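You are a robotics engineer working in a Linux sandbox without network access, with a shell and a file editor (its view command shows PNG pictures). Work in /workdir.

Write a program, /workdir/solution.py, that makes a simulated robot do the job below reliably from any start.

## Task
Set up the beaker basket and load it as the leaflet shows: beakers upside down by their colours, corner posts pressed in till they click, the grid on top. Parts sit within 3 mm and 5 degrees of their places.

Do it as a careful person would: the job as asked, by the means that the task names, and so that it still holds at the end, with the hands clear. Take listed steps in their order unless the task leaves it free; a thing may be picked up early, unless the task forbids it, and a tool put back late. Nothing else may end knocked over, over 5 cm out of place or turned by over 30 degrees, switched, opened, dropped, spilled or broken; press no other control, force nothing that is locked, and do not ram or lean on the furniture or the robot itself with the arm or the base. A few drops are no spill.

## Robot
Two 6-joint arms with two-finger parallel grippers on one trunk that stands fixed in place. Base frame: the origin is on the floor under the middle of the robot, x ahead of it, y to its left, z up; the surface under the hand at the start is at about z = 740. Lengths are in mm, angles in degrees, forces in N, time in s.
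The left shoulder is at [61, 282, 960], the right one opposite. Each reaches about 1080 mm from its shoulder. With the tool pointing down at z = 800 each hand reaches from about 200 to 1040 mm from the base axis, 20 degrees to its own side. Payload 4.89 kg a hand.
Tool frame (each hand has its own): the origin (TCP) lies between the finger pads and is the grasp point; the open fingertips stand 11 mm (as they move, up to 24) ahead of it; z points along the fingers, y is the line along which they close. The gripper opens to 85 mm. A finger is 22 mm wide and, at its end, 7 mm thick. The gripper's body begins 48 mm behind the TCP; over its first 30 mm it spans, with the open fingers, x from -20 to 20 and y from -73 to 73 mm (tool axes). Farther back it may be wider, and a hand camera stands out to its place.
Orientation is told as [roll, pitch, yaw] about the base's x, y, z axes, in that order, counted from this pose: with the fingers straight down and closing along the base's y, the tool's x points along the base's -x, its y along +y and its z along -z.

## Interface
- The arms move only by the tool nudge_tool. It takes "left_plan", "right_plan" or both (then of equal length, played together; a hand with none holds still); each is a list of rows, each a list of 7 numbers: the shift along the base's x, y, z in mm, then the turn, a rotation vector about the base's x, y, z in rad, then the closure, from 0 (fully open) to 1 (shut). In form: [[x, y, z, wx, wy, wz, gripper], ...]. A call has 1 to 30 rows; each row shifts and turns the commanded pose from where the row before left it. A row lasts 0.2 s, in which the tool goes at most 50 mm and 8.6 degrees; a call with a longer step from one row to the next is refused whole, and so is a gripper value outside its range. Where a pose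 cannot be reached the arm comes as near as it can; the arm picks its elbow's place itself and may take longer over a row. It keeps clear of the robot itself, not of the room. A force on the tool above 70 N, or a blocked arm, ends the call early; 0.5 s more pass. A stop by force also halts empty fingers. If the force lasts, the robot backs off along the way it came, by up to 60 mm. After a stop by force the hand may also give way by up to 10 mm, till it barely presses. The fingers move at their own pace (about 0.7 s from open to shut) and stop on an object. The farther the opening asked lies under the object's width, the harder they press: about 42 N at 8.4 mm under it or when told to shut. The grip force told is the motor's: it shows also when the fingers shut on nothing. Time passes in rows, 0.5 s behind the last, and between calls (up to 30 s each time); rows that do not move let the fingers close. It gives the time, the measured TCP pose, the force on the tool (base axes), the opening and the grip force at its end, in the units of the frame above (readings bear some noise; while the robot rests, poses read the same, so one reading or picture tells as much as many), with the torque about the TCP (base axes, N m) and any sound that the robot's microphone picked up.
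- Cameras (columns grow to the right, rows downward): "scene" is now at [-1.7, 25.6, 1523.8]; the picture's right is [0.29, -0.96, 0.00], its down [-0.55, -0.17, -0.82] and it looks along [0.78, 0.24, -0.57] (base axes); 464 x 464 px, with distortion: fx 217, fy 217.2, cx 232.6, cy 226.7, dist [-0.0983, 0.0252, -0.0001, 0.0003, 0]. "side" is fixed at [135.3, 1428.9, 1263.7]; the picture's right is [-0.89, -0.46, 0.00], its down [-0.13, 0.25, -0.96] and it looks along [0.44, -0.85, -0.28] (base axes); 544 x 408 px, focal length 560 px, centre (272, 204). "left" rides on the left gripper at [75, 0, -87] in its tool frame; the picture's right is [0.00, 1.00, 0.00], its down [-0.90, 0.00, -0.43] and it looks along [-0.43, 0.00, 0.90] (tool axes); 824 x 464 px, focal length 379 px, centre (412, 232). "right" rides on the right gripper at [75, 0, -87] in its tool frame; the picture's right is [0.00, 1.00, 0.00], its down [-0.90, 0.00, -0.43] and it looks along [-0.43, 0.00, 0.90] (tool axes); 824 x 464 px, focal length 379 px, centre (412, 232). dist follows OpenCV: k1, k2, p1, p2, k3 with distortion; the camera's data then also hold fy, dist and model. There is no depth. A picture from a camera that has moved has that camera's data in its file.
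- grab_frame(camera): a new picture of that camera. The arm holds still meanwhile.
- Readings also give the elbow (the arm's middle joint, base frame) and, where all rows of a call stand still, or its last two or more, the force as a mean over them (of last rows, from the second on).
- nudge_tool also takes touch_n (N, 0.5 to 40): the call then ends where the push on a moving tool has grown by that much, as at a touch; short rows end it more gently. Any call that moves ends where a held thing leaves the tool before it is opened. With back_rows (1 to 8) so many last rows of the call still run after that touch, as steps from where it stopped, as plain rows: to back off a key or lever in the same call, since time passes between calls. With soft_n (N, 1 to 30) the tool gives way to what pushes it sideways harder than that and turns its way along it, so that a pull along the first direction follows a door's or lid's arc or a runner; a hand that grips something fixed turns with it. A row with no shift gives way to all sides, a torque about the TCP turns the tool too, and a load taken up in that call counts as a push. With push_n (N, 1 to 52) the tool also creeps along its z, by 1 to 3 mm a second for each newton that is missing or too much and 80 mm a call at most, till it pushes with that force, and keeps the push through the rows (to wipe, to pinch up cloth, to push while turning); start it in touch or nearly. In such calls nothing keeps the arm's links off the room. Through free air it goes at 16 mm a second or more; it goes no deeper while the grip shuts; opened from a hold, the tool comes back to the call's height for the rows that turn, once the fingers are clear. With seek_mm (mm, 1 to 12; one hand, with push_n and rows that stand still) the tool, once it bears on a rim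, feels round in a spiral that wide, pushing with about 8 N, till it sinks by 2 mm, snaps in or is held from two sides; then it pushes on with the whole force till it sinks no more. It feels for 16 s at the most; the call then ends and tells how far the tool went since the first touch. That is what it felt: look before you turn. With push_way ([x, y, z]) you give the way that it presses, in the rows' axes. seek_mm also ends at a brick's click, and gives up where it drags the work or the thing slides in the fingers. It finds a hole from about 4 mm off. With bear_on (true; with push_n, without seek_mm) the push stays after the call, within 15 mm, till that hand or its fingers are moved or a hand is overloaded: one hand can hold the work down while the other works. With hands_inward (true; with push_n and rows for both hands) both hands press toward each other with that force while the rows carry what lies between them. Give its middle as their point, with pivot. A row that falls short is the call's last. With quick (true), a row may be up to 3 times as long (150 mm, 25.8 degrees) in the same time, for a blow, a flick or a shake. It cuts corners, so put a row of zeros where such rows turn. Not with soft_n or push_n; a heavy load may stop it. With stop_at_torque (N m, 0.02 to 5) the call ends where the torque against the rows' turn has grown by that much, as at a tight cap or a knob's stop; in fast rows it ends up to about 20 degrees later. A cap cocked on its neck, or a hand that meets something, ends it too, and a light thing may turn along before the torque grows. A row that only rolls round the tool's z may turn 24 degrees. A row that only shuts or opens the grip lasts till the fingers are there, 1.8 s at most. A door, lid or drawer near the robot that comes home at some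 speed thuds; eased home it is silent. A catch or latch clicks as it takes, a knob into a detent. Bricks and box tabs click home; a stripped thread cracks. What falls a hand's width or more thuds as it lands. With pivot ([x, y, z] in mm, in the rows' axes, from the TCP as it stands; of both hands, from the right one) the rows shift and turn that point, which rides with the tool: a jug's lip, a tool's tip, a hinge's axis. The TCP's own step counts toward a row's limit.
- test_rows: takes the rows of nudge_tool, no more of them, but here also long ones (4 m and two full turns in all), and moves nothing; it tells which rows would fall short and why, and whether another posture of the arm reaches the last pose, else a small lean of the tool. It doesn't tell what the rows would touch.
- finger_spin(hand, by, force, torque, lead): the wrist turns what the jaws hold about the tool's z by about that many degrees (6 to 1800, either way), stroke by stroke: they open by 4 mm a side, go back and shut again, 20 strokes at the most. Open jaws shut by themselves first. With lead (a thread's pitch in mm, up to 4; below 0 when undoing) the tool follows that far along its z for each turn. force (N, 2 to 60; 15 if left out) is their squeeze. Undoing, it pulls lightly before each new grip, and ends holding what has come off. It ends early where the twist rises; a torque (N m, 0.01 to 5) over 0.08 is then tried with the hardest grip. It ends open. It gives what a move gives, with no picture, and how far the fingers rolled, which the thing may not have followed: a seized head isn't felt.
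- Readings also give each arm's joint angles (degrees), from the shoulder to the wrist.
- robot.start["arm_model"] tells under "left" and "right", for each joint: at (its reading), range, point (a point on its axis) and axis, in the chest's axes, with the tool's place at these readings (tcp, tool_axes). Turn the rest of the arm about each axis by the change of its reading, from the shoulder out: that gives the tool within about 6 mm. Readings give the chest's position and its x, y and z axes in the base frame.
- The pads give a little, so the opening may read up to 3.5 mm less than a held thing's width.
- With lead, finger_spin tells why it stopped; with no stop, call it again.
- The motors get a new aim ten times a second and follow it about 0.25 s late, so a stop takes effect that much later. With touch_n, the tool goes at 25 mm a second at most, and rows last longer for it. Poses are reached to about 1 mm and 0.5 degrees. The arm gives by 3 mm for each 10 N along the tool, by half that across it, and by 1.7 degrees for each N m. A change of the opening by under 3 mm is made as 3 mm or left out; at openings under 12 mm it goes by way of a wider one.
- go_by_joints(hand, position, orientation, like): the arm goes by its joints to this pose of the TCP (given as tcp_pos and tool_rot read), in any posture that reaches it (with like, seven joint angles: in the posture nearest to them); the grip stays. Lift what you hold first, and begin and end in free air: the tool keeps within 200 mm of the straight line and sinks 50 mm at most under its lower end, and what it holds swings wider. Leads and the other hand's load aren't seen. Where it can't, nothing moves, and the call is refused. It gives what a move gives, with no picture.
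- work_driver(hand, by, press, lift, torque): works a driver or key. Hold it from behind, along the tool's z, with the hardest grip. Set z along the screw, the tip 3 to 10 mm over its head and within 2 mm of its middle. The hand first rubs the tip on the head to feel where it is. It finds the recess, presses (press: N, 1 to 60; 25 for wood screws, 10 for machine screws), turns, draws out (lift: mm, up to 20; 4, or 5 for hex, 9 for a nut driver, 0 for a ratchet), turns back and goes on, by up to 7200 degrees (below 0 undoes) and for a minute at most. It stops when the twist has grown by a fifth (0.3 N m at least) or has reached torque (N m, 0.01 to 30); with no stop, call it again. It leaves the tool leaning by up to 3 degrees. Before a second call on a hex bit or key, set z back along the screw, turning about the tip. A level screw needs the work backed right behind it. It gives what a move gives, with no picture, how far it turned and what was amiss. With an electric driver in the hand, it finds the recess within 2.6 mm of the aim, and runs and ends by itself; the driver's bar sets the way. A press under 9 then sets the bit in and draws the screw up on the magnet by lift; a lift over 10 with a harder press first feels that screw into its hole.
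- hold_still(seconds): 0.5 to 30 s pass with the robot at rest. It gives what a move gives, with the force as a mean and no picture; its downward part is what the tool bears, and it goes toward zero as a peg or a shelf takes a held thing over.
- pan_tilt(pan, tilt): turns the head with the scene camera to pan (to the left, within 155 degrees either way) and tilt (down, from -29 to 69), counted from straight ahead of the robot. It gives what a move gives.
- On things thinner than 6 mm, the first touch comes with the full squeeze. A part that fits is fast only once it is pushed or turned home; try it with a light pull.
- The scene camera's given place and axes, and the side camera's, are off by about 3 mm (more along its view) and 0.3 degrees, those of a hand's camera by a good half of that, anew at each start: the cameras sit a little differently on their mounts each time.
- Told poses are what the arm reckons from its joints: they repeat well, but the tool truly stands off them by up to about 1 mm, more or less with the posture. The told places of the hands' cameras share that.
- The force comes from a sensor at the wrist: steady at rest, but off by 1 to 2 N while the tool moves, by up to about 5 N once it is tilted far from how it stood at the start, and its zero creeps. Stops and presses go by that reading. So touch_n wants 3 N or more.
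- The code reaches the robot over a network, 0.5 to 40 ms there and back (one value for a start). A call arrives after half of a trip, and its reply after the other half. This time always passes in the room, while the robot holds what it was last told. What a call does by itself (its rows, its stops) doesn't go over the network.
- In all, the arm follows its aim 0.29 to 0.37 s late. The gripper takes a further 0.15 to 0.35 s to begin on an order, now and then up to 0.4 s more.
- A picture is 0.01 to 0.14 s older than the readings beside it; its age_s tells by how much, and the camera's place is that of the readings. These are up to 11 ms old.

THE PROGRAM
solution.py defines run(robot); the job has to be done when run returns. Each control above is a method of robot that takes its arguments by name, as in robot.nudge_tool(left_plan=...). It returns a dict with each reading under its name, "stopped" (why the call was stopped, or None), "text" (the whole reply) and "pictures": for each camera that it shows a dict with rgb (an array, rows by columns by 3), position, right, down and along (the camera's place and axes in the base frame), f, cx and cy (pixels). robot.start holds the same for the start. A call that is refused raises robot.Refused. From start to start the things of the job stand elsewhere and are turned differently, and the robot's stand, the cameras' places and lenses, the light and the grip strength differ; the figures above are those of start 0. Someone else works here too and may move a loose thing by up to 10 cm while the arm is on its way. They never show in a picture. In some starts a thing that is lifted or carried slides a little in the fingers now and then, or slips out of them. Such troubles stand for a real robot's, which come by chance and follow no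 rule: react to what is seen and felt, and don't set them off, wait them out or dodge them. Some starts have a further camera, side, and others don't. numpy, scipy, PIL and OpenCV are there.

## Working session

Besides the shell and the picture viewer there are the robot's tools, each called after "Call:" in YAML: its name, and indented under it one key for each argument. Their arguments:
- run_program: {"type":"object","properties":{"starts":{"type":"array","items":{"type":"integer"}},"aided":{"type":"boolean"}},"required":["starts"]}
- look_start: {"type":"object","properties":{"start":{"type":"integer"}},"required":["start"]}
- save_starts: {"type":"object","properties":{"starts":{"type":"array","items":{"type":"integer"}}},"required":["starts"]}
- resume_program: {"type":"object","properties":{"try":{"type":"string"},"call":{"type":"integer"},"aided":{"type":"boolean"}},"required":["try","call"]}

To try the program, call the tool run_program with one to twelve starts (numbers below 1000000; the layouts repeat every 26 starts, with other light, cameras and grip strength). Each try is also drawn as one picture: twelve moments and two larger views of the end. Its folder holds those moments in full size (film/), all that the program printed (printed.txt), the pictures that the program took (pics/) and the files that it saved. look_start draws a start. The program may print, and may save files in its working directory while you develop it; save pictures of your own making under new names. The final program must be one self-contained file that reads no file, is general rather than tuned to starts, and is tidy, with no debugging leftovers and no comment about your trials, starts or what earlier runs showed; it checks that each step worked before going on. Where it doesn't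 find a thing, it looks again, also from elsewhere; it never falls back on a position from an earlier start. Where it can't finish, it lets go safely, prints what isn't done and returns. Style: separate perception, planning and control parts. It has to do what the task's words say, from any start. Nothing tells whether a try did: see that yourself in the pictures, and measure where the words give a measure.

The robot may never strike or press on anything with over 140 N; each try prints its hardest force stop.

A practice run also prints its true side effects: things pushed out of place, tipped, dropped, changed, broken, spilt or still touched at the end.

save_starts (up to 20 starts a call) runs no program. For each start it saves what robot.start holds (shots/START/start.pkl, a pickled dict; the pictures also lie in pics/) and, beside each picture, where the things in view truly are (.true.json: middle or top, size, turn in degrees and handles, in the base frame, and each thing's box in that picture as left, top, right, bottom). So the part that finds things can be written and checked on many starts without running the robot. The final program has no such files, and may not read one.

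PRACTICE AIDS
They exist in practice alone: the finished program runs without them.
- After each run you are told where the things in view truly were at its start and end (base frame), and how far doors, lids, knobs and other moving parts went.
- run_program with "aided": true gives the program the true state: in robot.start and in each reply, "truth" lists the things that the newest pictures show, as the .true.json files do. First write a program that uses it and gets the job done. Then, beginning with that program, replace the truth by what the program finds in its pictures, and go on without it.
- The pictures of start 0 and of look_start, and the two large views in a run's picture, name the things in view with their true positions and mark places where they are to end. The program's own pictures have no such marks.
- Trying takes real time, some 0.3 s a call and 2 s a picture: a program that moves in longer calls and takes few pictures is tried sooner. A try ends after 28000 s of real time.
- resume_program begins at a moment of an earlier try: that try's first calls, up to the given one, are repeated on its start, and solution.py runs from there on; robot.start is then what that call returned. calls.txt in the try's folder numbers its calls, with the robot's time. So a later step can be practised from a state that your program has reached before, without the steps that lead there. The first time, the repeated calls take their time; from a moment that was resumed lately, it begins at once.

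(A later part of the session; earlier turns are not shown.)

```bash
cd /workdir && cat dev/src/30_perception.py dev/src/33_world.py
```

```text
# ======================================================================================
# Perception
# ======================================================================================

WORK_AREA = ((500.0, 1200.0), (-520.0, 860.0))
TABLE_CHROMA = np.array([0.03, -0.13])              # log(red / green), log(blue / green) in neutral light
STANDING_COLOURS = ("red", "blue", "yellow")        # of things that may hide others


class Camera:
    """What has been learnt about a hand's camera: its mounting error and its colour cast."""

    def __init__(self):
        self.correction = np.eye(4)
        self.cast = np.zeros(2)


class View:
    """One picture of a hand's camera."""

    def __init__(self, picture, camera, tool, opening, foreground=()):
        self.rgb = np.asarray(picture["rgb"])
        self.told = pose_of(picture["position"], Rotation.from_matrix(
            np.array([picture[key] for key in ("right", "down", "along")]).T).as_matrix())
        self.focal = float(picture["f"])
        self.centre = np.array([picture["cx"], picture["cy"]]) - 0.5
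        self.camera, self.tool = camera, tool
        self.maps = {}
        covered = self.silhouette(finger_pieces(opening), tool)
        for ball in foreground:
            pixel, depth = self.project(ball[:3])
            if depth > ball[3]:
                cv2.circle(covered, tuple(int(v) for v in pixel), int(1.2 * self.focal * ball[3] / depth), 1, -1)
        self.clear = 1 - cv2.dilate(covered, np.ones((9, 9), np.uint8))

    @property
    def pose(self):
        return self.told @ self.camera.correction

    def project(self, points, pose=None):
        """Pixels and depths of points in the base frame."""
        local = apply(inverse(self.pose if pose is None else pose), points)
        depth = local[..., 2]
        return local[..., :2] / np.maximum(depth, 1.0)[..., None] * self.focal + self.centre, depth

    def scale_at(self, point):
        """Pixels per mm."""
        return self.focal / max(float(self.project(point)[1]), 80.0)

    def sees(self, points):
        """The share of the points that lie in the picture and not behind the robot."""
        pixels, depths = self.project(points)
        return float(np.mean(sample(self.clear, pixels[None])[0] * (depths > 25)))

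    def entry(self, solids, pose, pixels):
        """The depths at which the rays through pixels meet solids that stand at the pose."""
        relative = inverse(pose) @ self.pose
        rays = np.c_[(pixels - self.centre) / self.focal, np.ones(len(pixels))] @ relative[:3, :3].T
        return np.min([solid_entry(solid, relative[:3, 3], rays) for solid in solids], axis=0, initial=np.inf)

    def sparse_pixels(self, mask):
        return np.argwhere(mask[::3, ::3])[:, ::-1] * 3

    def without(self, pixels):
        """A copy that disregards these sparse pixels and their neighbours."""
        mask = np.zeros_like(self.clear)
        mask[pixels[:, 1], pixels[:, 0]] = 1
        view = copy.copy(self)
        view.clear = self.clear * (1 - cv2.dilate(mask, np.ones((7, 7), np.uint8)))
        return view

    def silhouette(self, pieces, pose):
        mask = np.zeros(self.rgb.shape[:2], np.uint8)
        for piece in pieces:
            pixels, depth = self.project(apply(pose, piece))
            if depth.min() > 10:
                cv2.fillConvexPoly(mask, cv2.convexHull(np.round(pixels * 8).astype(np.int32)), 1, shift=3)
        return mask

    def chroma(self):
        smooth = cv2.GaussianBlur(self.rgb.astype(np.float32), (0, 0), 0.8)
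        red, green, blue = cv2.split(np.log(smooth + 8))
        cast = self.camera.cast
        return red - green - float(cast[0]), blue - green - float(cast[1]), smooth.max(2)

    def colour_map(self, colour):
        if colour not in self.maps:
            self.maps[colour] = np.round(255 * colour_score(colour, *self.chroma())).astype(np.uint8)
        return self.maps[colour]

    def shows(self, colour):
        """For each pixel, how well it fits the colour (0 to 1)."""
        return self.colour_map(colour).astype(np.float32) / 255

    def open_to(self, colour):
        """Where a thing of that colour would be seen, if it were there."""
        hiding = [self.colour_map(other) for other in STANDING_COLOURS if other != colour and colour != "ink"]
        return (self.clear * (255 - np.max(hiding, axis=0, initial=0))).astype(np.float32) / 255


def colour_score(colour, redness, blueness, level):
    if colour == "red":
        return ramp(redness, 0.2, 0.42) * ramp(blueness - 0.1 * redness, -0.55, -0.4)
    if colour == "blue":
        return ramp(blueness, 0.18, 0.32)
    if colour == "yellow":
        return ramp(blueness, -0.33, -0.55) * ramp(redness, -0.2, -0.08) * ramp(redness, 0.6, 0.4)
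    if colour == "green":
        return ramp(blueness, -0.13, -0.26) * ramp(redness, -0.15, -0.3)
    if colour == "teal":
        return ramp(redness, -0.2, -0.35) * ramp(np.abs(blueness - 0.02), 0.22, 0.14)
    if colour == "ink":
        darkest = level * np.exp(-np.abs(redness) - np.abs(blueness))
        paper = cv2.morphologyEx(darkest, cv2.MORPH_CLOSE, np.ones((75, 75), np.uint8))
        return ramp(darkest / (paper + 1), 0.75, 0.55) * ramp(paper, 60, 90)
    neutral = ramp(redness, -0.32, -0.2) * ramp(redness, 0.28, 0.15) * ramp(np.abs(blueness), 0.3, 0.2)
    coolness = blueness - redness
    if colour == "beige":
        return ramp(np.abs(redness), 0.25, 0.15) * ramp(coolness, -0.07, -0.11) * ramp(level, 70, 100)
    if colour == "grey":
        return neutral * ramp(coolness, -0.03, 0.04) * ramp(level, 240, 215)
    if colour == "black":
        return neutral * ramp(level, 105, 70) * ramp(coolness, -0.18, -0.09)
    return neutral * ramp(coolness, -0.125, -0.09) * ramp(coolness, 0.095, 0.06) * ramp(level, 65, 90)


def sample(image, pixels):
    """Bilinear look-up at a 2-D array of pixel positions; zero outside the picture."""
    return cv2.remap(image, pixels.astype(np.float32), None, cv2.INTER_LINEAR)


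def balance_colours(camera, views):
    """Takes the camera's colour cast from the table top, the commonest pale colour in the work area."""
    points = lattice(np.arange(590, 940, 6), np.arange(-400, 700, 6), (TABLE_Z,))
    found = []
    for view in views:
        pixels = view.project(points)[0][None]
        redness, blueness, level = (sample(plane, pixels)[0] for plane in view.chroma())
        pale = (np.abs(redness) < 0.22) & (blueness > -0.36) & (blueness < 0.08) & (level > 120) & (level < 248)
        found.append(np.c_[redness, blueness][pale])
    found = np.vstack(found)
    if len(found) > 100:
        warmth = found[:, 0] - found[:, 1]
        warm = found[np.abs(warmth - np.percentile(warmth, 75)) < 0.04]
        camera.cast = camera.cast + np.median(warm, axis=0) - TABLE_CHROMA
        for view in views:
            view.maps.clear()


# ---- Coarse search: slide the part's colour pattern through the space that the views carve out ----

def scan(kind, views, area, rests, supports, count, allowed=None, cell=3.0):
    """The best rough poses of a kind of thing within the allowed places of an area, as (score, pose)."""
    margin = int((kind.radius + 25) / cell)
    xs, ys = (np.arange(low - margin * cell, high + margin * cell, cell) for low, high in area)
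    plane = np.stack(np.meshgrid(xs, ys, [0.0], indexing="ij"), -1)[:, :, 0]
    images = []
    for view in views:
        known = view.open_to(kind.colour)
        images.append(cv2.GaussianBlur(np.dstack([view.shows(kind.colour) * known, known]), (0, 0), 1.3))

    @lru_cache(maxsize=None)
    def layer(index):
        total = sum(sample(image, view.project(plane + Z * index * cell)[0]) for view, image in zip(views, images))
        return (total[..., 0] / (total[..., 1] + 0.15)) ** (1 if kind.form in ("grid", "leaflet") else 2)

    shape = (len(xs) - 2 * margin, len(ys) - 2 * margin)
    best, choice, options = np.zeros(shape, np.float32), np.zeros(shape, int), []
    for (rest, height, yaws), support in itertools.product(rests, supports):
        for yaw in yaws:
            rotation = turn(Z, yaw) @ rest
            centred = pose_of(Z * (support + height) - (rotation @ kind.middle) * (1, 1, 0), rotation)
            score = np.zeros(shape, np.float32)
            for points, weight in ((kind.filled, 1.0), (kind.empty, -0.8)):
                for i, j, k in np.round(apply(centred, points) / cell).astype(int) + (margin, margin, 0):
                    score += layer(k)[i:i + shape[0], j:j + shape[1]] * np.float32(weight / len(points))
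            choice[score > best] = len(options)
            best = np.maximum(best, score)
            options.append(centred)
    if allowed is not None:
        best *= allowed(plane[margin:-margin, margin:-margin].reshape(-1, 3)).reshape(shape)
    peaks = np.argwhere((best == cv2.dilate(best, np.ones((9, 9), np.uint8))) & (best > 0.14))
    peaks = sorted(peaks, key=lambda at: -best[tuple(at)])[:count]
    return [(float(best[i, j]), shifted(options[choice[i, j]], (xs[i + margin], ys[j + margin], 0)))
            for i, j in peaks]


# ---- Fine fit: pull the part's outline onto the edges in the pictures ----

def outline(kind, pose, view, spacing=3.0):
    """Points on the part's outline in a view (in its own frame) and their outward normals in the picture."""
    rims, fences = [], []
    for piece in kind.pieces:
        pixels, depth = view.project(apply(pose, piece))
        if depth.min() < 25:
            continue
        ring = cv2.convexHull(pixels.astype(np.float32), returnPoints=False)[:, 0]
        following = np.roll(ring, -1)
        sides = pixels[following] - pixels[ring]
        lengths = np.linalg.norm(sides, axis=1) + 1e-9
        normals = sides[:, ::-1] * (1, -1) / lengths[:, None]
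        ends = np.cumsum(lengths)
        stations = np.arange(0, ends[-1], max(spacing, ends[-1] / 400))
        side = np.searchsorted(ends, stations)
        share = 1 - (ends[side] - stations) / lengths[side]
        near, far = depth[ring[side]], depth[following[side]]
        share = (share * near / (share * near + (1 - share) * far))[:, None]
        rims.append((piece[ring[side]] * (1 - share) + piece[following[side]] * share, normals[side],
                     np.full(len(side), len(fences))))
        fences.append((normals, np.sum(normals * pixels[ring], axis=1)))
    if not rims:
        return np.zeros((0, 3)), np.zeros((0, 2))
    points, normals, owner = (np.concatenate(column) for column in zip(*rims))
    beside = view.project(apply(pose, points))[0] + normals
    outside = np.ones(len(points), bool)
    for index, (fence, offsets) in enumerate(fences):
        outside &= (owner == index) | ((beside @ fence.T - offsets).max(1) > 0.5)
    return points[outside], normals[outside]


def top_edges(kind, pose, view):
    """Like outline, for the sharp edges of the part's top face."""
    points, outward = kind.edges
    pixels, depth = view.project(apply(pose, points))
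    along = view.project(apply(pose, points + np.cross(Z, outward) * 0.1))[0] - pixels
    normals = along[:, ::-1] * (1, -1) / (np.linalg.norm(along, axis=1, keepdims=True) + 1e-9)
    normals *= np.sign(np.sum(normals * (view.project(apply(pose, points + outward))[0] - pixels), 1))[:, None]
    return points[depth > 25], normals[depth > 25]


@dataclass
class EdgeMatch:
    view: View
    points: np.ndarray           # on the part, in its frame
    normals: np.ndarray
    targets: np.ndarray          # the edge pixels found for them
    expected: int                # how many points should have found an edge

    def errors(self, pose, camera_pose=None):
        pixels = self.view.project(apply(pose, self.points), camera_pose)[0]
        return np.sum((pixels - self.targets) * self.normals, axis=1)


def match_edges(kind, pose, view, reach, sharp=False):
    """Looks for the part's edges up to reach pixels to either side of where the pose puts them."""
    points, normals = top_edges(kind, pose, view) if sharp else outline(kind, pose, view)
    pixels = view.project(apply(pose, points))[0]
    seen = np.all((pixels > 3) & (pixels < np.array(view.rgb.shape[1::-1]) - 4), axis=1)
    known = view.open_to(kind.colour)
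    if seen.any():
        seen[seen] = ((sample(known, (pixels - 3 * normals)[seen][None])[0] > 0.5)
                      & (sample(view.clear, (pixels + 2 * normals)[seen][None])[0] > 0))
    points, normals, pixels = points[seen], normals[seen], pixels[seen]
    if not len(points):
        return EdgeMatch(view, points, normals, pixels, 0)
    stations = np.arange(-np.ceil(reach) - 3, np.ceil(reach) + 3.1, 0.5)
    probes = pixels[:, None] + normals[:, None] * stations[None, :, None]
    rgb, colour = sample(view.rgb.astype(np.float32), probes), sample(view.shows(kind.colour), probes)
    slope = np.linalg.norm(rgb[:, 6:-4] - rgb[:, 4:-6], axis=2)
    before, peak, after = slope[:, :-2], slope[:, 1:-1], slope[:, 2:]
    inner, outer = (colour[:, 1:-11] + colour[:, 3:-9]) / 2, (colour[:, 9:-3] + colour[:, 11:-1]) / 2
    contrast = inner if sharp else inner - outer
    stations = stations[6:-6]
    merit = contrast * np.sqrt(peak) * np.exp(-(stations / reach) ** 2)
    merit *= (peak >= before) & (peak >= after) & (peak > 5) & (contrast > 0.3)
    rows, best = np.arange(len(points)), merit.argmax(1)
    found = merit[rows, best] > 0
    bulge = np.maximum((2 * peak - before - after)[rows, best], 1e-6)
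    offsets = stations[best] + np.clip(0.25 * (after - before)[rows, best] / bulge, -0.25, 0.25)
    blends = np.minimum(inner, outer)[:, len(stations) // 2] > 0.6
    expected = len(points) if sharp else int(len(points) - 0.6 * np.sum(blends & ~found))
    return EdgeMatch(view, points[found], normals[found], (pixels + normals * offsets[:, None])[found], expected)


def fit(kind, pose, views, slack, reaches, sharp=False, axes=np.eye(3)):
    """Refines a pose.

    slack is how far the given pose may be off, as three shifts (mm) and three turns (degrees) in the
    given axes; reaches are the search widths (mm) of the successive rounds.
    """
    basis = np.kron(np.eye(2), axes) * np.concatenate([slack[:3], np.radians(slack[3:])])
    about_middle = pose @ pose_of(kind.middle)

    def posed(state):
        return displaced(about_middle, basis @ state) @ pose_of(np.negative(kind.middle))

    state = np.zeros(6)
    for reach in reaches:
        widths = [max(2.0, reach * view.scale_at(about_middle[:3, 3])) for view in views]
        matches = [match_edges(kind, posed(state), view, width, sharp) for view, width in zip(views, widths)]
        if sum(len(m.points) for m in matches) < 8:
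            break
        scale = np.concatenate([np.full(len(m.points), width / 3.5) for m, width in zip(matches, widths)])
        for _ in range(3):
            trials = [posed(state + nudge) for nudge in np.vstack([np.zeros(6), 1e-3 * np.eye(6)])]
            errors = np.array([np.concatenate([m.errors(trial) for m in matches]) for trial in trials])
            slopes = (errors[1:] - errors[0]) / 1e-3
            weighted = slopes * 0.5 / (1 + (errors[0] / scale) ** 2) ** 2
            state -= np.linalg.solve(weighted @ slopes.T + np.eye(6), weighted @ errors[0] + state)
    return posed(state)


def edge_share(kind, pose, views, sharp=False):
    """How much of the part's visible outline lies on edges; each view may be off a little by itself."""
    hits = expected = 0
    for view in views:
        own = fit(kind, pose, [view], np.array([0.7, 0.7, 0.7, 0.15, 0.15, 0.15]), (3.0,), sharp)
        scale = view.scale_at(apply(pose, kind.middle))
        match = match_edges(kind, own, view, max(2.0, 1.5 * scale), sharp)
        hits += np.sum(np.abs(match.errors(own)) < max(1.2, 0.7 * scale))
        expected += match.expected
    return float(hits / max(expected, 25))


def colour_share(kind, pose, views):
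    """How much of the part's visible silhouette has the part's colour."""
    shown = area = 0.0
    for view in views:
        inside = view.silhouette(kind.pieces, pose) * view.open_to(kind.colour)
        shown, area = shown + np.sum(inside * view.shows(kind.colour)), area + np.sum(inside)
    return float(shown / max(area, 60.0))


# ---- What is known of the table ----

class World:
    """Everything that has been seen on the table."""

    def __init__(self):
        self.things = []
        self.doubted = []            # finds that a closer look did not bear out
        self.table = WORK_AREA

    def of_kind(self, kind):
        return [thing for thing in self.things if thing.kind is kind]

    def loose(self, kinds):
        return [thing for thing in self.things if thing.kind in kinds and not thing.placed]

    @property
    def basket(self):
        return self.of_kind(BASKET)[0]

    @property
    def boards(self):
        return [thing for thing in self.things if thing.kind.form == "board"]

    def move_basket(self, pose):
        """Gives the basket a new pose; what has been put into it goes along."""
        change = pose @ inverse(self.basket.pose)
        for thing in self.things:
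            if thing.placed or thing.kind is BASKET:
                thing.pose = change @ thing.pose

    def inset(self, points):
        """How far points lie inside the table's edges."""
        (near, far), (right, left) = self.table
        return np.min([points[:, 0] - near, far - points[:, 0], points[:, 1] - right, left - points[:, 1]], axis=0)

    def is_open_table(self, points):
        free = self.inset(points) > -5
        for leaflet in self.of_kind(LEAFLET):
            free &= leaflet.distance_to(points * (1, 1, 0) + Z * (TABLE_Z + 10)) > 0
        return free

    def ground(self, points):
        """The height of the table or board under each point."""
        heights = np.full(len(points), TABLE_Z)
        for board in self.boards:
            inside = np.all(np.abs(apply(inverse(board.pose), points)[:, :2]) < board.kind.solids[0][2][:2] - 1, 1)
            heights[inside] = TABLE_Z + BOARD_HEIGHT
        return heights

    def settled(self, kind, pose, degrees, depth):
        """The pose made to rest on the table or a board if that takes no more than such a turn and shift."""
        rotation, middle = pose[:3, :3], apply(pose, kind.middle)
        up, level = rotation[2], False
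        for ideal in [sign * rest[2] for rest, _, _ in kind.rests for sign in (1, -1)]:
            if kind.round:
                ideal = unit(up * (1, 1, 0)) * np.hypot(*ideal[:2]) + Z * ideal[2]
            if angle_between(up, ideal) < degrees:
                rotation, level = pose[:3, :3] @ swing(ideal, up), True
        resting = pose_of(middle - rotation @ kind.middle, rotation)
        points = apply(resting, part_balls(kind)[:, :3])
        hover = np.min(points[:, 2] - self.ground(points))
        return (shifted(resting, -Z * hover), level) if abs(hover) < depth else (pose, False)

    def uncluttered(self, view):
        """The view without the floor, the leaflet and the basket, which have white and black in them."""
        pixels = view.sparse_pixels(view.clear)
        top = box(*((low + 5, high - 5) for low, high in self.table), (TABLE_Z - 1, TABLE_Z))
        clutter = np.isinf(view.entry([top], np.eye(4), pixels))
        for kind, bounds in ((LEAFLET, box((-222, 222), (-14, 305), (-60, 8))),
                             (BASKET, box((-117, 117), (-79, 79), (0, RIM)))):
            for thing in self.of_kind(kind):
                clutter |= np.isfinite(view.entry([bounds] + kind.solids[5:], thing.pose, pixels))
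        return view.without(pixels[clutter])

    def unhidden(self, view, kind, pose, ignore=()):
        """The view without the pixels where other things hide a part at this pose."""
        pixels = view.sparse_pixels(view.silhouette(kind.pieces, pose))
        depths = view.entry(kind.solids, pose, pixels)
        pixels, depths = pixels[np.isfinite(depths)], depths[np.isfinite(depths)]
        sight = np.linspace(view.pose[:3, 3], apply(pose, kind.middle), 30)
        hidden = np.zeros(len(pixels), bool)
        for thing in self.things:
            near = np.linalg.norm(sight - thing.middle, axis=1).min() < thing.kind.radius + kind.radius
            if near and thing not in ignore and thing.kind is not LEAFLET:
                solids = thing.kind.solids[thing.kind.form in ("basket", "board", "grid"):]
                hidden |= view.entry(solids, thing.pose, pixels) < depths - 1
        return view.without(pixels[hidden])

    def clearance(self, balls, ignore=()):
        """The least gap between balls and things. Gaps to level tops count fourfold, their heights being exact."""
        centres, radii = balls[:, :3], balls[:, 3]
        least = 4 * np.min(centres[:, 2] - radii - TABLE_Z)
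        for thing in self.things:
            near = np.linalg.norm(centres - thing.middle, axis=1) - radii < thing.kind.radius + 40
            if thing in ignore or not near.any():
                continue
            local = apply(inverse(thing.pose), centres[near])
            gaps = [np.min(solid_distance(solid, local) - radii[near]) for solid in thing.kind.solids]
            if thing.kind.form == "board":
                gaps[0] *= 4
            least = min(least, min(gaps) - (8 if thing.kind is LEAFLET else 0))
        return float(least)
```

```bash
cd /workdir && cat dev/src/35_find.py
```

```text
# ---- Finding things ----

LOOSE = np.array([8, 8, 6, 8, 8, 8.0])
LEVEL = np.array([8, 8, 0.3, 0.1, 0.1, 5.0])
IN_HAND = np.array([5, 0.3, 5, 0.2, 6, 0.2])        # in the tool's axes: a part slides along the pads
WIDE_TO_FINE = (9.0, 6.0, 4.0, 3.0, 2.0, 1.5)
USUAL_FIT = {"basket": 0.7, "board": 0.5, "divider": 0.7, "beaker": 0.9, "post": 0.65, "grid": 0.7}
PLAUSIBLE, SURE = 0.5, 0.72                         # qualities, as shares of the usual fit


def rated(kind, pose, views):
    support = edge_share(kind, pose, views, sharp=kind.edges is not None)
    return Thing(kind, pose, support * colour_share(kind, pose, views) / USUAL_FIT[kind.form])


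def end_for_end(pose):
    """A post's pose with its two ends swapped."""
    return pose @ pose_of((0, 0, POST_FOOT + POST_SHOULDER), turn(X, 180))


def examine(world, kind, pose, views, ignore=()):
    """Fits a thing of that kind near the pose and rates how well the views bear it out."""
    views = [world.unhidden(view, kind, pose, ignore) for view in views if view.sees(apply(pose, kind.filled))]
    if kind.form in ("basket", "board"):
        pose = fit(kind, pose, views, LEVEL, WIDE_TO_FINE)
        if kind.edges is not None:
            pose = fit(kind, pose, views, LEVEL, (2.2, 1.6, 1.2), sharp=True)
        return rated(kind, levelled(pose), views)
    resting, level = world.settled(kind, pose, 3.0, 6.0)
    if level:
        pose = fit(kind, resting, views, LEVEL, WIDE_TO_FINE[:-1])
    best = rated(kind, fit(kind, pose, views, LOOSE, WIDE_TO_FINE[level:]), views)
    if level and mismatch(kind, pose, best.pose)[0] > 3:
        flat = rated(kind, pose, views)
        best = flat if flat.quality > best.quality - 0.12 else best
    if kind is POST:
        turned = rated(kind, fit(kind, end_for_end(best.pose), views, LOOSE / 4, WIDE_TO_FINE[3:]), views)
        best = max(best, turned, key=quality_of)
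    return replace(best, pose=world.settled(kind, best.pose, 2.0, 3.0)[0])


def quality_of(thing):
    return thing.quality


def overlap(first, second):
    """Whether two things would have to lie in the same place."""
    leeway = 8.0 if first.kind is second.kind and not first.kind.round else 1.0
    return bool(np.mean(first.distance_to(apply(second.pose, second.kind.filled)) < leeway) > 0.3)


def detect(world, kind, views, area, count):
    """Up to count new things of a kind that rest on the table or a board within an area, the surest first."""
    if kind.colour in ("white", "black"):
        views = [world.uncluttered(view) for view in views]
    support = TABLE_Z if kind.form in ("basket", "board") else TABLE_Z + 5
    rough = [pose for _, pose in scan(kind, views, area, kind.rests, (support,), 2 * count + 8, world.is_open_table)]
    return best_finds(world, kind, rough, views, count)


def best_finds(world, kind, guesses, views, count):
    """Examines guessed poses and keeps the best of those that are new."""
    def credit(thing):
        doubts = sum(other.kind is kind and np.linalg.norm(other.middle - thing.middle) < 15 for other in world.doubted)
        return thing.quality - 0.15 * doubts

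    known = [other for other in world.things if other.kind.form != "board" or kind.form == "board"]
    found = [examine(world, kind, pose, views) for pose in guesses
             if not any(overlap(other, Thing(kind, pose)) for other in known)]
    things = []
    for thing in sorted(found, key=credit, reverse=True):
        if credit(thing) >= PLAUSIBLE and not any(overlap(other, thing) for other in known + things):
            things.append(thing)
    return things[:count]


def identify_boards(world):
    """Tells the boards apart by what stands on them; their clips lie under the dividers or toward the robot."""
    marks = world.loose((LONG_DIVIDER, GRID))
    boards = sorted(world.boards, key=lambda board: sum(distance(board.pose, mark.pose) for mark in marks))
    for board in boards:
        dividers = [thing for thing in world.loose((LONG_DIVIDER, SHORT_DIVIDER))
                    if board.distance_to(thing.middle[None])[0] < 35]
        offsets = [apply(inverse(board.pose), thing.middle)[1] for thing in dividers]
        if max(offsets, key=abs) > 0 if offsets else board.pose[0, 1] < 0:
            board.pose = board.pose @ pose_of(rotation=turn(Z, 180))
        bears_marks = board is boards[0] and any(distance(board.pose, mark.pose) < 220 for mark in marks)
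        board.kind = GRID_BOARD if bears_marks else BEAKER_BOARD


def find_table(views, cell=5.0):
    """The table top's extents about the work area."""
    xs, ys = (np.arange(low - 100, high + 150, cell) for low, high in WORK_AREA)
    plane = np.stack(np.meshgrid(xs, ys, [TABLE_Z], indexing="ij"), -1)[:, :, 0]
    top = np.max([sample((view.shows("beige") + view.shows("teal")) * view.clear, view.project(plane)[0])
                  for view in views], axis=0)
    top = cv2.morphologyEx((cv2.blur(top, (3, 3)) > 0.5).astype(np.uint8), cv2.MORPH_OPEN, np.ones((5, 5), np.uint8))
    labels = cv2.connectedComponents(top)[1]
    top = labels == 1 + np.argmax(np.bincount(labels.ravel(), minlength=2)[1:])
    rows, columns = np.flatnonzero(top.sum(1) * cell > 200), np.flatnonzero(top.sum(0) * cell > 150)
    if not len(rows) or not len(columns):
        return WORK_AREA
    return (xs[rows[0]], xs[rows[-1]]), (ys[columns[0]], ys[columns[-1]])


def area_around(point, reach):
    return (point[0] - reach, point[0] + reach), (point[1] - reach, point[1] + reach)


def is_within(area, point):
    return all(low <= value <= high for (low, high), value in zip(area, point))


def levelled(pose, z=TABLE_Z):
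    return pose_of((*pose[:2, 3], z), turn(Z, heading(pose[:3, 0])))


def calibrate(camera, views, basket_pose, basket_known):
    """Finds the camera's mounting error from views of the basket; returns the basket's pose, or None."""
    matches = []
    for view in views:
        pose = fit(BASKET, basket_pose, [view], np.array([8, 8, 4, 0.5, 0.5, 3]), (8.0, 5.0, 3.0, 2.0))
        pose = fit(BASKET, pose, [view], np.array([3, 3, 3, 0.5, 0.5, 1]), (2.2, 1.6, 1.2), sharp=True)
        if edge_share(BASKET, pose, [view], sharp=True) > 0.5:
            matches.append(match_edges(BASKET, pose, view, 2.0, sharp=True))
    if len(matches) < (1 if basket_known else 3):
        return None
    basket_slack = np.array([0.02, 0.02, 0.02, 1e-4, 1e-4, 1e-4] if basket_known else [10, 10, 0.15, 3e-4, 3e-4, 0.1])
    camera_slack = np.array([1.0, 1.0, 1.0, 0.001, 0.001, 0.001])

    def unpack(state):
        return displaced(np.eye(4), state[:6] * camera_slack), displaced(basket_pose, state[6:] * basket_slack)

    def errors(state):
        correction, pose = unpack(state)
        return np.concatenate([m.errors(pose, m.view.told @ correction) for m in matches] + [state])

    solution = least_squares(errors, np.zeros(12), loss="soft_l1", f_scale=0.5)
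    if np.median(np.abs(solution.fun)) > 0.55:
        return None
    camera.correction, pose = unpack(solution.x)
    return pose


def registered(view, basket_pose):
    """The view with its camera adjusted so that it shows the basket exactly at that pose."""
    view = copy.copy(view)
    view.camera = copy.copy(view.camera)
    calibrate(view.camera, [view], basket_pose, basket_known=True)
    return view


def is_still_there(world, thing, view):
    """Whether a view from just above a thing bears out its pose."""
    kind, view = thing.kind, world.unhidden(view, thing.kind, thing.pose, [thing])
    if view.sees(apply(thing.pose, kind.filled)) < 0.15:
        return True
    seen = rated(kind, fit(kind, thing.pose, [view], LEVEL / 3, WIDE_TO_FINE[1:]), [view])
    return seen.quality >= PLAUSIBLE and mismatch(kind, thing.pose, seen.pose)[0] < 3.5


def measure_hold(kind, tool, hold, views):
    """A carried part's pose in the tool's frame: as it was, unless the views show that it has slid."""
    before = tool @ hold
    after = fit(kind, before, views, IN_HAND, (12.0,) + WIDE_TO_FINE, axes=tool[:3, :3])
    slid = np.linalg.norm(apply(after, kind.filled) - apply(before, kind.filled), axis=1).max()
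    if slid < 1.2 or rated(kind, after, views).quality < max(PLAUSIBLE, rated(kind, before, views).quality - 0.03):
        return hold
    return inverse(tool) @ after


def find_leaflet(views):
    found = scan(LEAFLET, views, ((900.0, 1300.0), WORK_AREA[1]), LEAFLET.rests, (TABLE_Z,), 1)
    return Thing(LEAFLET, found[0][1], found[0][0]) if found and found[0][0] > 0.4 else None


def read_leaflet(leaflet, view):
    """The colour that the leaflet's view from above gives to each cell, or None if it is unclear."""
    spot = np.vstack([circle(radius, 0, 8) for radius in (2, 4.5)])
    spots = np.array([PLAN_VIEW_MIDDLE + np.array([*cell, 0]) * PLAN_VIEW_SCALE + spot for cell in CELLS])
    tint = (view.shows("red") - view.shows("blue")) * view.clear
    readings = [sample(tint, view.project(apply(leaflet.pose, spots + shift))[0]).mean(1)
                for shift in lattice(range(-10, 11, 2), range(-10, 11, 2), (0,))]
    clearest = max(readings, key=lambda reading: np.abs(reading).min())
    if np.abs(clearest).min() < 0.12:
        return None
    return ["red" if value > 0 else "blue" for value in clearest]
```

```bash
cd /workdir && cat dev/src/40_planning.py dev/src/50_control.py
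```

```text
# ======================================================================================
# Planning
# ======================================================================================

LEAST_GAP = 2.5
TRAVEL_GAP = 12.0
ARM_GAP = 55.0
CAMERA_IN_TOOL = np.array([75.0, 0.0, -87.0])
SIGHT_IN_TOOL = unit([-0.33, 0.0, 0.94])            # the middle of the view that the fingers leave free
PARKED = {"left": pose_of((470, 520, 1050), TOOL_DOWN), "right": pose_of((470, -480, 1050), TOOL_DOWN)}


@dataclass(eq=False)
class Grasp:
    hold: np.ndarray
    width: float                 # of the part between the fingers
    opening: float               # before gripping and after letting go
    squeeze: float               # how far under the width the fingers are sent
    cost: float

    def fits(self, opening):
        """Whether the shut fingers' opening tells of the part between them."""
        return max(self.width - 5, 1.5) < opening < self.width + min(4, 0.2 * self.width + 0.3)


def make_grasp(tip_middle, lean, width, opening, cost, squeeze=9.0):
    """A grasp across the part's y with the fingertips' middle at the given point of the part."""
    rotation = tool_rotation(0, lean)
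    tool = pose_of(np.asarray(tip_middle) - rotation[:, 2] * fingertip(width), rotation)
    return Grasp(inverse(tool), width, opening, squeeze, cost)


def tip_reaching(x, z, lowest, lean):
    """Where the fingertips' middle is if the fingers run through (x, z) and reach down to lowest."""
    sine, cosine = np.sin(np.radians(lean)), np.cos(np.radians(lean))
    beyond = (z - lowest - 11 * abs(sine)) / cosine
    return np.array([x + beyond * sine, 0, z - beyond * cosine])


def side_grasp(lean, along, depth, width, cost):
    """A grasp on a lying post: the fingertips' lowest corner passes its axis by depth, at that place along it."""
    sign, across = np.sign(lean), turn(Y, -lean) @ X
    corner = np.array([sign * depth, 0, along])
    return make_grasp(corner - 11 * sign * across * (1 if abs(lean) <= 90 else -1), lean, width, round(width + 12), cost)


@lru_cache(maxsize=None)
def grasps_for(kind):
    """The grasps with which a part can be put into the basket."""
    steep = (0, 12, -12, 24, -24)
    if kind.form == "divider":
        places = (0,) if kind is LONG_DIVIDER else (-22, 22)
        return [make_grasp(tip_reaching(x, 48, 37, lean), lean, 4, 24, abs(lean) / 6) for x in places for lean in steep]
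    if kind.form == "grid":
        return [make_grasp(tip_reaching(0, 19, 9, lean), lean, 12, 34, abs(lean) / 6) for lean in steep + (36, -36)]
    if kind.form == "beaker":
        return [make_grasp(tip_reaching(0, 72, 60, lean), lean, 46, 64, (lean / 22) ** 2, squeeze=7.0)
                for lean in steep + (34, -34, 45, -45, 56, -56, 68, -68)]
    return ([make_grasp(tip_reaching(0, 7, -8, lean), lean, 18, 34, abs(lean) / 12) for lean in steep]
            + [side_grasp(sign * lean, lean / 8, 7.4, 18, 1 + abs(lean - 45) / 30)
               for lean, sign in itertools.product((36, 45, 54, 63), (1, -1))])


@lru_cache(maxsize=None)
def spare_grasps(kind):
    """Further grasps, only good for moving a part that lies awkwardly to a better place."""
    if kind.form == "beaker":
        by_mouth = [make_grasp((4 * np.sign(lean), 0, 24), lean, 56, 76, 6, squeeze=6.0) for lean in (130, -130)]
        return by_mouth + [make_grasp((12 * sign, 0, 45), 90 * sign, 52, 72, 3, squeeze=6.0) for sign in (1, -1)]
    if kind.form != "post":
        return []
    ways = [(lean, along, depth, 18, 2 + abs(along - lean / 8) / 8 + (7.4 - depth) / 2) for depth in (7.4, 3.5)
            for lean, along in ((45, 13), (63, 17), (90, -9), (90, 1), (90, 11), (90, 21), (90, 30), (130, -13))]
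    ways += [(90, -20, 6, 9.5, 5), (90, 41, 6, 7.5, 5), (130, -24, 6, 9.5, 5), (50, 22, 6, 7.5, 5)]
    return [side_grasp(sign * lean, *rest) for lean, *rest in ways for sign in (1, -1)]


PRESS_GRASPS = [make_grasp(tip_reaching(0, POST_SHOULDER + 4, POST_SHOULDER + 3.5, lean), lean, 7.5, 24, abs(lean))
                for lean in (0, 8, -8, 16, -16)]


def equivalent_poses(kind, pose):
    """The poses that differ from this one only by the part's symmetry."""
    if not kind.round:
        return [pose, pose @ pose_of(rotation=turn(Z, 180))]
    axis = pose[:3, 2]
    tilt = angle_between(axis, Z)
    base = turn(Z, heading(axis)) @ turn(Y, tilt)
    spins = range(0, 360, 12) if abs(tilt - 90) > 35 else (0, 180, 12, -12, 168, 192, 25, -25, 155, 205)
    return [pose_of(pose[:3, 3], base @ turn(Z, spin)) for spin in spins]


def carried(balls, pose):
    return np.c_[apply(pose, balls[:, :3]), balls[:, 3]]


def ball_gap(first, second):
    return float(np.min(np.linalg.norm(first[:, None, :3] - second[:, :3], axis=2) - first[:, None, 3] - second[:, 3]))


def robot_balls(side, tool, joints, opening):
    return np.vstack([carried(hand_balls(round(opening)), tool), arm_balls(side, joints)])


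def backed_off(tool, length):
    """The tool moved as steeply upward as it can without the pads leaving their planes."""
    return shifted(tool, unit(Z - tool[:3, 1] * tool[2, 1]) * length)


def sightings(yaw, lean, reach):
    """Viewing options for Planner.vantage near a wished one."""
    return [(abs(more_yaw) / 20 + more_lean / 11 + (factor - 1) * 9, yaw + more_yaw, lean + more_lean, reach * factor)
            for more_yaw, more_lean, factor in itertools.product(
                (0, 20, -20, 45, -45, 75, -75), (0, 10, 20, 30, 42), (1.0, 1.25, 1.6))]


def sightings_along(side, target, direction):
    """Viewing options for Planner.vantage that look from the side, best along a level direction."""
    offset = heading(target - shoulder_of(side)) - heading(direction)
    return [(7 * (1 - abs(np.cos(np.radians(offset + yaw)))) + abs(yaw) / 100 + abs(lean - 32) / 15 + reach / 70,
             yaw, lean, reach)
            for yaw, lean, reach in itertools.product(range(-90, 91, 15), (15, 32, 45), (250, 320, 400, 500))]


def posture_cost(joints):
    return abs(joints[5]) / 110 + max(0, 32 - joints[2]) / 12 + max(0, abs(joints[4] - 90) - 40) / 10


@dataclass(eq=False)
class Stance:
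    """A tool pose that holds a part where it stands or is to stand, and how far to lift from there."""
    tool: np.ndarray
    lift: float
    opening: float
    cost: float


@dataclass(eq=False)
class Transfer:
    thing: Thing
    side: str
    grasp: Grasp
    pick: Stance
    place: Stance
    seat: object                 # None if the part is only put down elsewhere, to be taken anew
    cost: float


@dataclass(eq=False)
class Seat:
    """Where a part belongs, in the basket's frame."""
    kind: Kind
    pose: np.ndarray
    part: Thing = None
    clicked: bool = False

    @property
    def done(self):
        return self.part is not None and (self.clicked or self.kind is not POST)


class Planner:
    def __init__(self, world):
        self.world = world

    def gap(self, side, tool, joints, opening, ignore=(), load=None):
        """The least gap between the arm, with the balls of a load in its tool's frame, and the things."""
        balls = [robot_balls(side, tool, joints, opening)]
        if load is not None:
            balls.append(carried(load, tool))
        return self.world.clearance(np.vstack(balls), ignore)

    def travel_height(self, ignore):
        """The height at which a carried part clears the things that stand about."""
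        tops = [apply(thing.pose, part_balls(thing.kind)[:, :3])[:, 2].max() for thing in self.world.things
                if thing.kind is not LEAFLET and thing not in ignore]
        return max(tops + [TABLE_Z + BOARD_HEIGHT + BEAKER_HEIGHT]) + TRAVEL_GAP + 4

    def stance(self, side, kind, pose, grasp, ignore, lift, near=None):
        """The best way for that hand to hold the part at this pose with this grasp, or None."""
        options = []
        for variant in equivalent_poses(kind, pose):
            tool = variant @ inverse(grasp.hold)
            if tool[2, 2] > -0.33:
                continue
            joints = solve_joints(side, tool)
            raised = None if joints is None else solve_joints(side, shifted(tool, Z * lift))
            if raised is not None:
                cost = (posture_cost(joints) + posture_cost(raised)) / 2 + 5 * abs(tool[2, 1])
                options.append((cost + (0 if near is None else turn_between(tool, near) / 10), tool, joints))
        best = None
        for cost, tool, joints in sorted(options, key=lambda option: option[0]):
            if best is not None and cost >= best.cost:
                break
            shut = self.gap(side, tool, joints, grasp.width, ignore)
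            for opening, penalty in ((grasp.opening, 0.0), (round((grasp.opening + grasp.width) / 2), 2.0)):
                if shut < LEAST_GAP or (best is not None and cost + penalty >= best.cost):
                    break
                sweep = [carried(hand_balls(opening), backed_off(tool, up)) for up in (0, 20, 45)]
                gap = min(shut, self.world.clearance(np.vstack(sweep), ignore))
                total = cost + penalty + 0.7 * max(0, 9 - gap)
                if gap >= LEAST_GAP and (best is None or total < best.cost):
                    best = Stance(tool, lift, opening, total)
        return best

    def stances(self, kind, pose, ignore, among=None):
        """The best stance for each hand and grasp that has one."""
        lift = max(45.0, self.travel_height(ignore) - apply(pose, part_balls(kind)[:, :3])[:, 2].min())
        keys = itertools.product(SIDES, grasps_for(kind)) if among is None else among
        found = {(side, grasp): self.stance(side, kind, pose, grasp, ignore, lift) for side, grasp in keys}
        return {key: stance for key, stance in found.items() if stance is not None}

    def transfer(self, things, seats):
        """The easiest move of one of the things to one of the seats, else to a place on the way there."""
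        picks = {thing: self.stances(thing.kind, thing.pose, [thing]) for thing in things}
        places = {}
        for seat in seats:
            goal = Thing(seat.kind, self.world.basket.pose @ seat.pose)
            in_the_way = [thing for thing in things if np.linalg.norm(thing.middle - goal.middle) < 25]
            places[seat] = self.stances(seat.kind, goal.pose, things if len(things) == 1 else in_the_way)
        direct = [Transfer(thing, *key, pick, places[seat][key], seat, key[1].cost + pick.cost + places[seat][key].cost)
                  for thing, seat in itertools.product(things, seats) if thing.kind is seat.kind
                  for key, pick in picks[thing].items() if key in places[seat]]
        if direct:
            hardness = {seat: min([key[1].cost + stance.cost for key, stance in places[seat].items()], default=0)
                        for seat in seats}
            return min(direct, key=lambda move: move.cost - 1.2 * hardness[move.seat])
        for thing in things:
            finals = {key: stance for seat in seats if seat.kind is thing.kind for key, stance in places[seat].items()}
            spare = self.stances(thing.kind, thing.pose, [thing], itertools.product(SIDES, spare_grasps(thing.kind)))
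            move = self.relay(thing, picks[thing] | spare, finals) if (picks[thing] or spare) and finals else None
            if move is not None:
                return move
        return None

    def free_places(self, thing, margin):
        """Points on the table or a board with room for the thing, the handiest first."""
        (near, far), (right, left) = self.world.table
        points = lattice(np.arange(near, min(far, 950), 22), np.arange(right, left, 22), (TABLE_Z,))
        room = (30 if thing.kind.form == "beaker" else thing.kind.radius) + margin
        free = self.world.inset(points) > room + 20
        for other in self.world.things:
            solids = other.kind.solids
            if other.kind.form == "board":
                inset = np.min(solids[0][2][:2] - np.abs(apply(inverse(other.pose), points)[:, :2]), axis=1)
                free &= np.abs(inset) > room - margin / 2
                points[inset > 0, 2] += BOARD_HEIGHT
                solids = solids[1:]
            if other is not thing:
                local = apply(inverse(other.pose), points * (1, 1, 0) + Z * (TABLE_Z + 16))
                free &= np.min([solid_distance(solid, local) for solid in solids], axis=0) > room
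        points = points[free]
        stretch = np.max([np.linalg.norm(points - shoulder_of(side), axis=1) for side in SIDES], axis=0)
        return points[np.argsort(np.maximum(stretch, 870) + 0.15 * np.linalg.norm(points - thing.middle, axis=1))]

    def relay(self, thing, picks, finals):
        """A move to a free place from which one of the final stances' grasps can take the thing."""
        kind = thing.kind
        upturned = kind.form == "beaker" and thing.pose[2, 2] < -0.6
        rest, height, _ = kind.rests[1 if upturned else 0]
        yaws = (0,) if kind.form == "beaker" and not upturned else range(0, 360, 30)
        moves, tried = [], []
        for place in itertools.chain(*(self.free_places(thing, margin) for margin in (24, 8))):
            if any(np.linalg.norm(place - other) < 35 for other in tried):
                continue
            tried.append(place)
            for yaw in yaws:
                pose = pose_of(place + Z * height, turn(Z, yaw) @ rest)
                pose = shifted(pose, (place - apply(pose, kind.middle)) * (1, 1, 0))
                onward = self.stances(kind, pose, [thing], finals)
                if onward:
                    later = min(key[1].cost + stance.cost + finals[key].cost for key, stance in onward.items())
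                    moves += [Transfer(thing, *key, picks[key], stance, None,
                                       key[1].cost + picks[key].cost + stance.cost + later)
                              for key, stance in self.stances(kind, pose, [thing], picks).items()]
            if (moves and len(tried) >= 5) or len(tried) >= 40:
                break
        return min(moves, key=lambda move: move.cost, default=None)

    def vantage(self, side, target, options, ignore=(), other_arm=None):
        """The best tool pose from which the camera sees the target, or None.

        Each option is (cost, yaw away from the arm's own direction, lean, distance).
        """
        outward = heading(target - shoulder_of(side))
        best = None
        for cost, yaw, lean, reach in sorted(options):
            if best is not None and cost >= best[0]:
                break
            rotation = tool_rotation(outward + yaw, lean)
            tool = pose_of(target - rotation @ (CAMERA_IN_TOOL + SIGHT_IN_TOOL * reach), rotation)
            joints = solve_joints(side, tool)
            if joints is None or self.gap(side, tool, joints, FULL_OPENING) < 2 * TRAVEL_GAP:
                continue
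            sight = np.c_[np.linspace(target, apply(tool, CAMERA_IN_TOOL), 30), np.zeros(30)]
            cost += 6 * (self.world.clearance(sight[2:], ignore) < 4)
            if other_arm is not None:
                if ball_gap(robot_balls(side, tool, joints, FULL_OPENING), other_arm) < ARM_GAP:
                    continue
                cost += 6 * (ball_gap(sight[5:], other_arm) < 10)
            if best is None or cost < best[0]:
                best = (cost, tool)
        return None if best is None else best[1]

    def route(self, side, start, goal, opening, load, other_arm):
        """Closely spaced tool poses from start to goal that keep clear of things and the other arm, or None."""
        def gap_at(tool, joints):
            apart = ball_gap(robot_balls(side, tool, joints, opening), other_arm)
            return min(self.gap(side, tool, joints, opening, load=load), apart - 15)

        def swept(stops):
            angles = [solve_joints(side, stop, 6.0) for stop in stops]
            if any(joints is None for joints in angles):
                return None
            path = []
            for first, second, a, b in zip(stops, stops[1:], angles, angles[1:]):
                count = 1 + int(max(distance(first, second) / 12, np.abs(b - a).max() / 3))
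                for joints in np.linspace(a, b, count + 1)[1:]:
                    tool = arm_chain(side, joints)[0]
                    allowed = min(TRAVEL_GAP, *(gap - 1.5 + distance(tool, end) / 8 for end, gap in ends))
                    if gap_at(tool, joints) < allowed:
                        return None
                    path.append(tool)
            return path

        def drawn_in(tool, up, back):
            return shifted(tool, Z * up + unit((shoulder_of(side) - tool[:3, 3]) * (1, 1, 0)) * back)

        if solve_joints(side, start, 6.0) is None or solve_joints(side, goal, 6.0) is None:
            return None
        ends = [(end, gap_at(end, solve_joints(side, end, 6.0))) for end in (start, goal)]
        detours = [[]] + [[drawn_in(end, up, back) for end in (start, goal)] for up, back in
                          ((25, 0), (30, 30), (60, 0), (70, 60), (110, 0), (130, 120), (60, 200), (200, 250))]
        return next((path for via in detours if (path := swept([start, *via, goal])) is not None), None)


# ======================================================================================
# Control
# ======================================================================================

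MAX_ROWS = 30


class Trouble(Exception):
    """A step did not go as planned."""


class Hand:
    """Moves one arm and keeps track of the pose that it has been told to take."""

    def __init__(self, robot, side, readings):
        self.robot, self.side, self.readings = robot, side, readings
        self.camera = Camera()
        self.aim = self.tool
        self.opening = FULL_OPENING
        self.sounds = []

    def reading(self, name):
        return self.readings[f"{self.side}_{name}"]

    @property
    def tool(self):
        rotation = Rotation.from_euler("xyz", self.reading("tool_rot"), degrees=True).as_matrix()
        return pose_of(self.reading("tcp_pos"), rotation @ TOOL_DOWN)

    @property
    def width(self):
        return float(self.reading("grip_width"))

    def balls(self):
        return robot_balls(self.side, self.tool, np.delete(self.reading("joint angles"), 2), self.width)

    def send(self, poses, **options):
        """Sends one row for each pose; returns why the arm stopped early, or None."""
        closure = float(np.clip(1 - self.opening / FULL_OPENING, 0, 1))
        for first in range(0, len(poses), MAX_ROWS):
            batch = [self.aim] + poses[first:first + MAX_ROWS]
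            rows = [[*map(float, step_between(a, b)), closure] for a, b in zip(batch, batch[1:])]
            try:
                reply = self.robot.nudge_tool(**{self.side + "_plan": rows}, **options)
            except self.robot.Refused as refusal:
                raise Trouble(f"a move was refused: {refusal}") from refusal
            self.readings.update(reply)
            self.sounds.append(str(reply.get("heard")))
            if reply["stopped"]:
                self.aim = self.tool if "measured" in reply["stopped"] else self.nearest_on(batch)
                if "left the tool" in reply["stopped"]:
                    raise Trouble("the part slipped out of the fingers")
                return reply["stopped"]
            self.aim = batch[-1]
        return None

    def nearest_on(self, poses):
        """Where on a path the tool was stopped."""
        tool = self.tool
        fine = [displaced(a, step_between(a, b) * share) for a, b in zip(poses, poses[1:])
                for share in np.linspace(0, 1, 3 + int(distance(a, b) / 0.2 + turn_between(a, b) / 0.1))]
        nearest = min(fine, key=lambda pose: distance(pose, tool) + 2 * turn_between(pose, tool))
        return nearest if distance(nearest, tool) < 4 and turn_between(nearest, tool) < 2 else tool

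    def paced(self, path, pace):
        """Row ends along a path, at most pace mm (and a like turn) apart."""
        path = [self.aim] + list(path)
        lengths = [max(distance(a, b), 5.6 * turn_between(a, b), 1e-6) for a, b in zip(path, path[1:])]
        ends = np.concatenate([[0], np.cumsum(lengths)])
        rows = []
        for station in np.linspace(0, ends[-1], int(np.ceil(ends[-1] / pace)) + 1)[1:]:
            index = min(int(np.searchsorted(ends, station)) - 1, len(lengths) - 1)
            share = (station - ends[index]) / lengths[index]
            rows.append(displaced(path[index], step_between(path[index], path[index + 1]) * share))
        return rows

    def follow(self, path, pace=42.0):
        """Moves through free air and comes to rest."""
        stopped = self.send(self.paced(path, pace) + [path[-1]] * 2)
        if stopped:
            raise Trouble(stopped)
        error = step_between(self.aim, self.tool)
        if np.linalg.norm(error[:3]) > 5 or np.linalg.norm(error[3:]) > 0.04:
            self.aim = self.tool
            raise Trouble(f"the {self.side} hand fell short of its aim")
        self.aim = displaced(self.aim, 0.3 * error)

    def feel(self, goal, force, pace):
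        """Moves in a straight line until the push has grown by force; tells whether it did."""
        return self.send(self.paced([goal], pace), touch_n=force) is not None

    def press(self, force):
        """Bears straight down with that force."""
        self.send([self.aim] * 4, push_n=force, push_way=[0, 0, -1])
        self.aim = self.tool

    def heard_click(self):
        return any(word in sound for sound in self.sounds for word in ("snap", "click"))

    def set_opening(self, opening):
        self.opening = max(0.0, opening)
        self.send([self.aim] * 3)

    def look(self, other):
        picture = self.robot.grab_frame(camera=self.side)["pictures"][self.side]
        return View(picture, self.camera, self.tool, self.width, other.balls())
```

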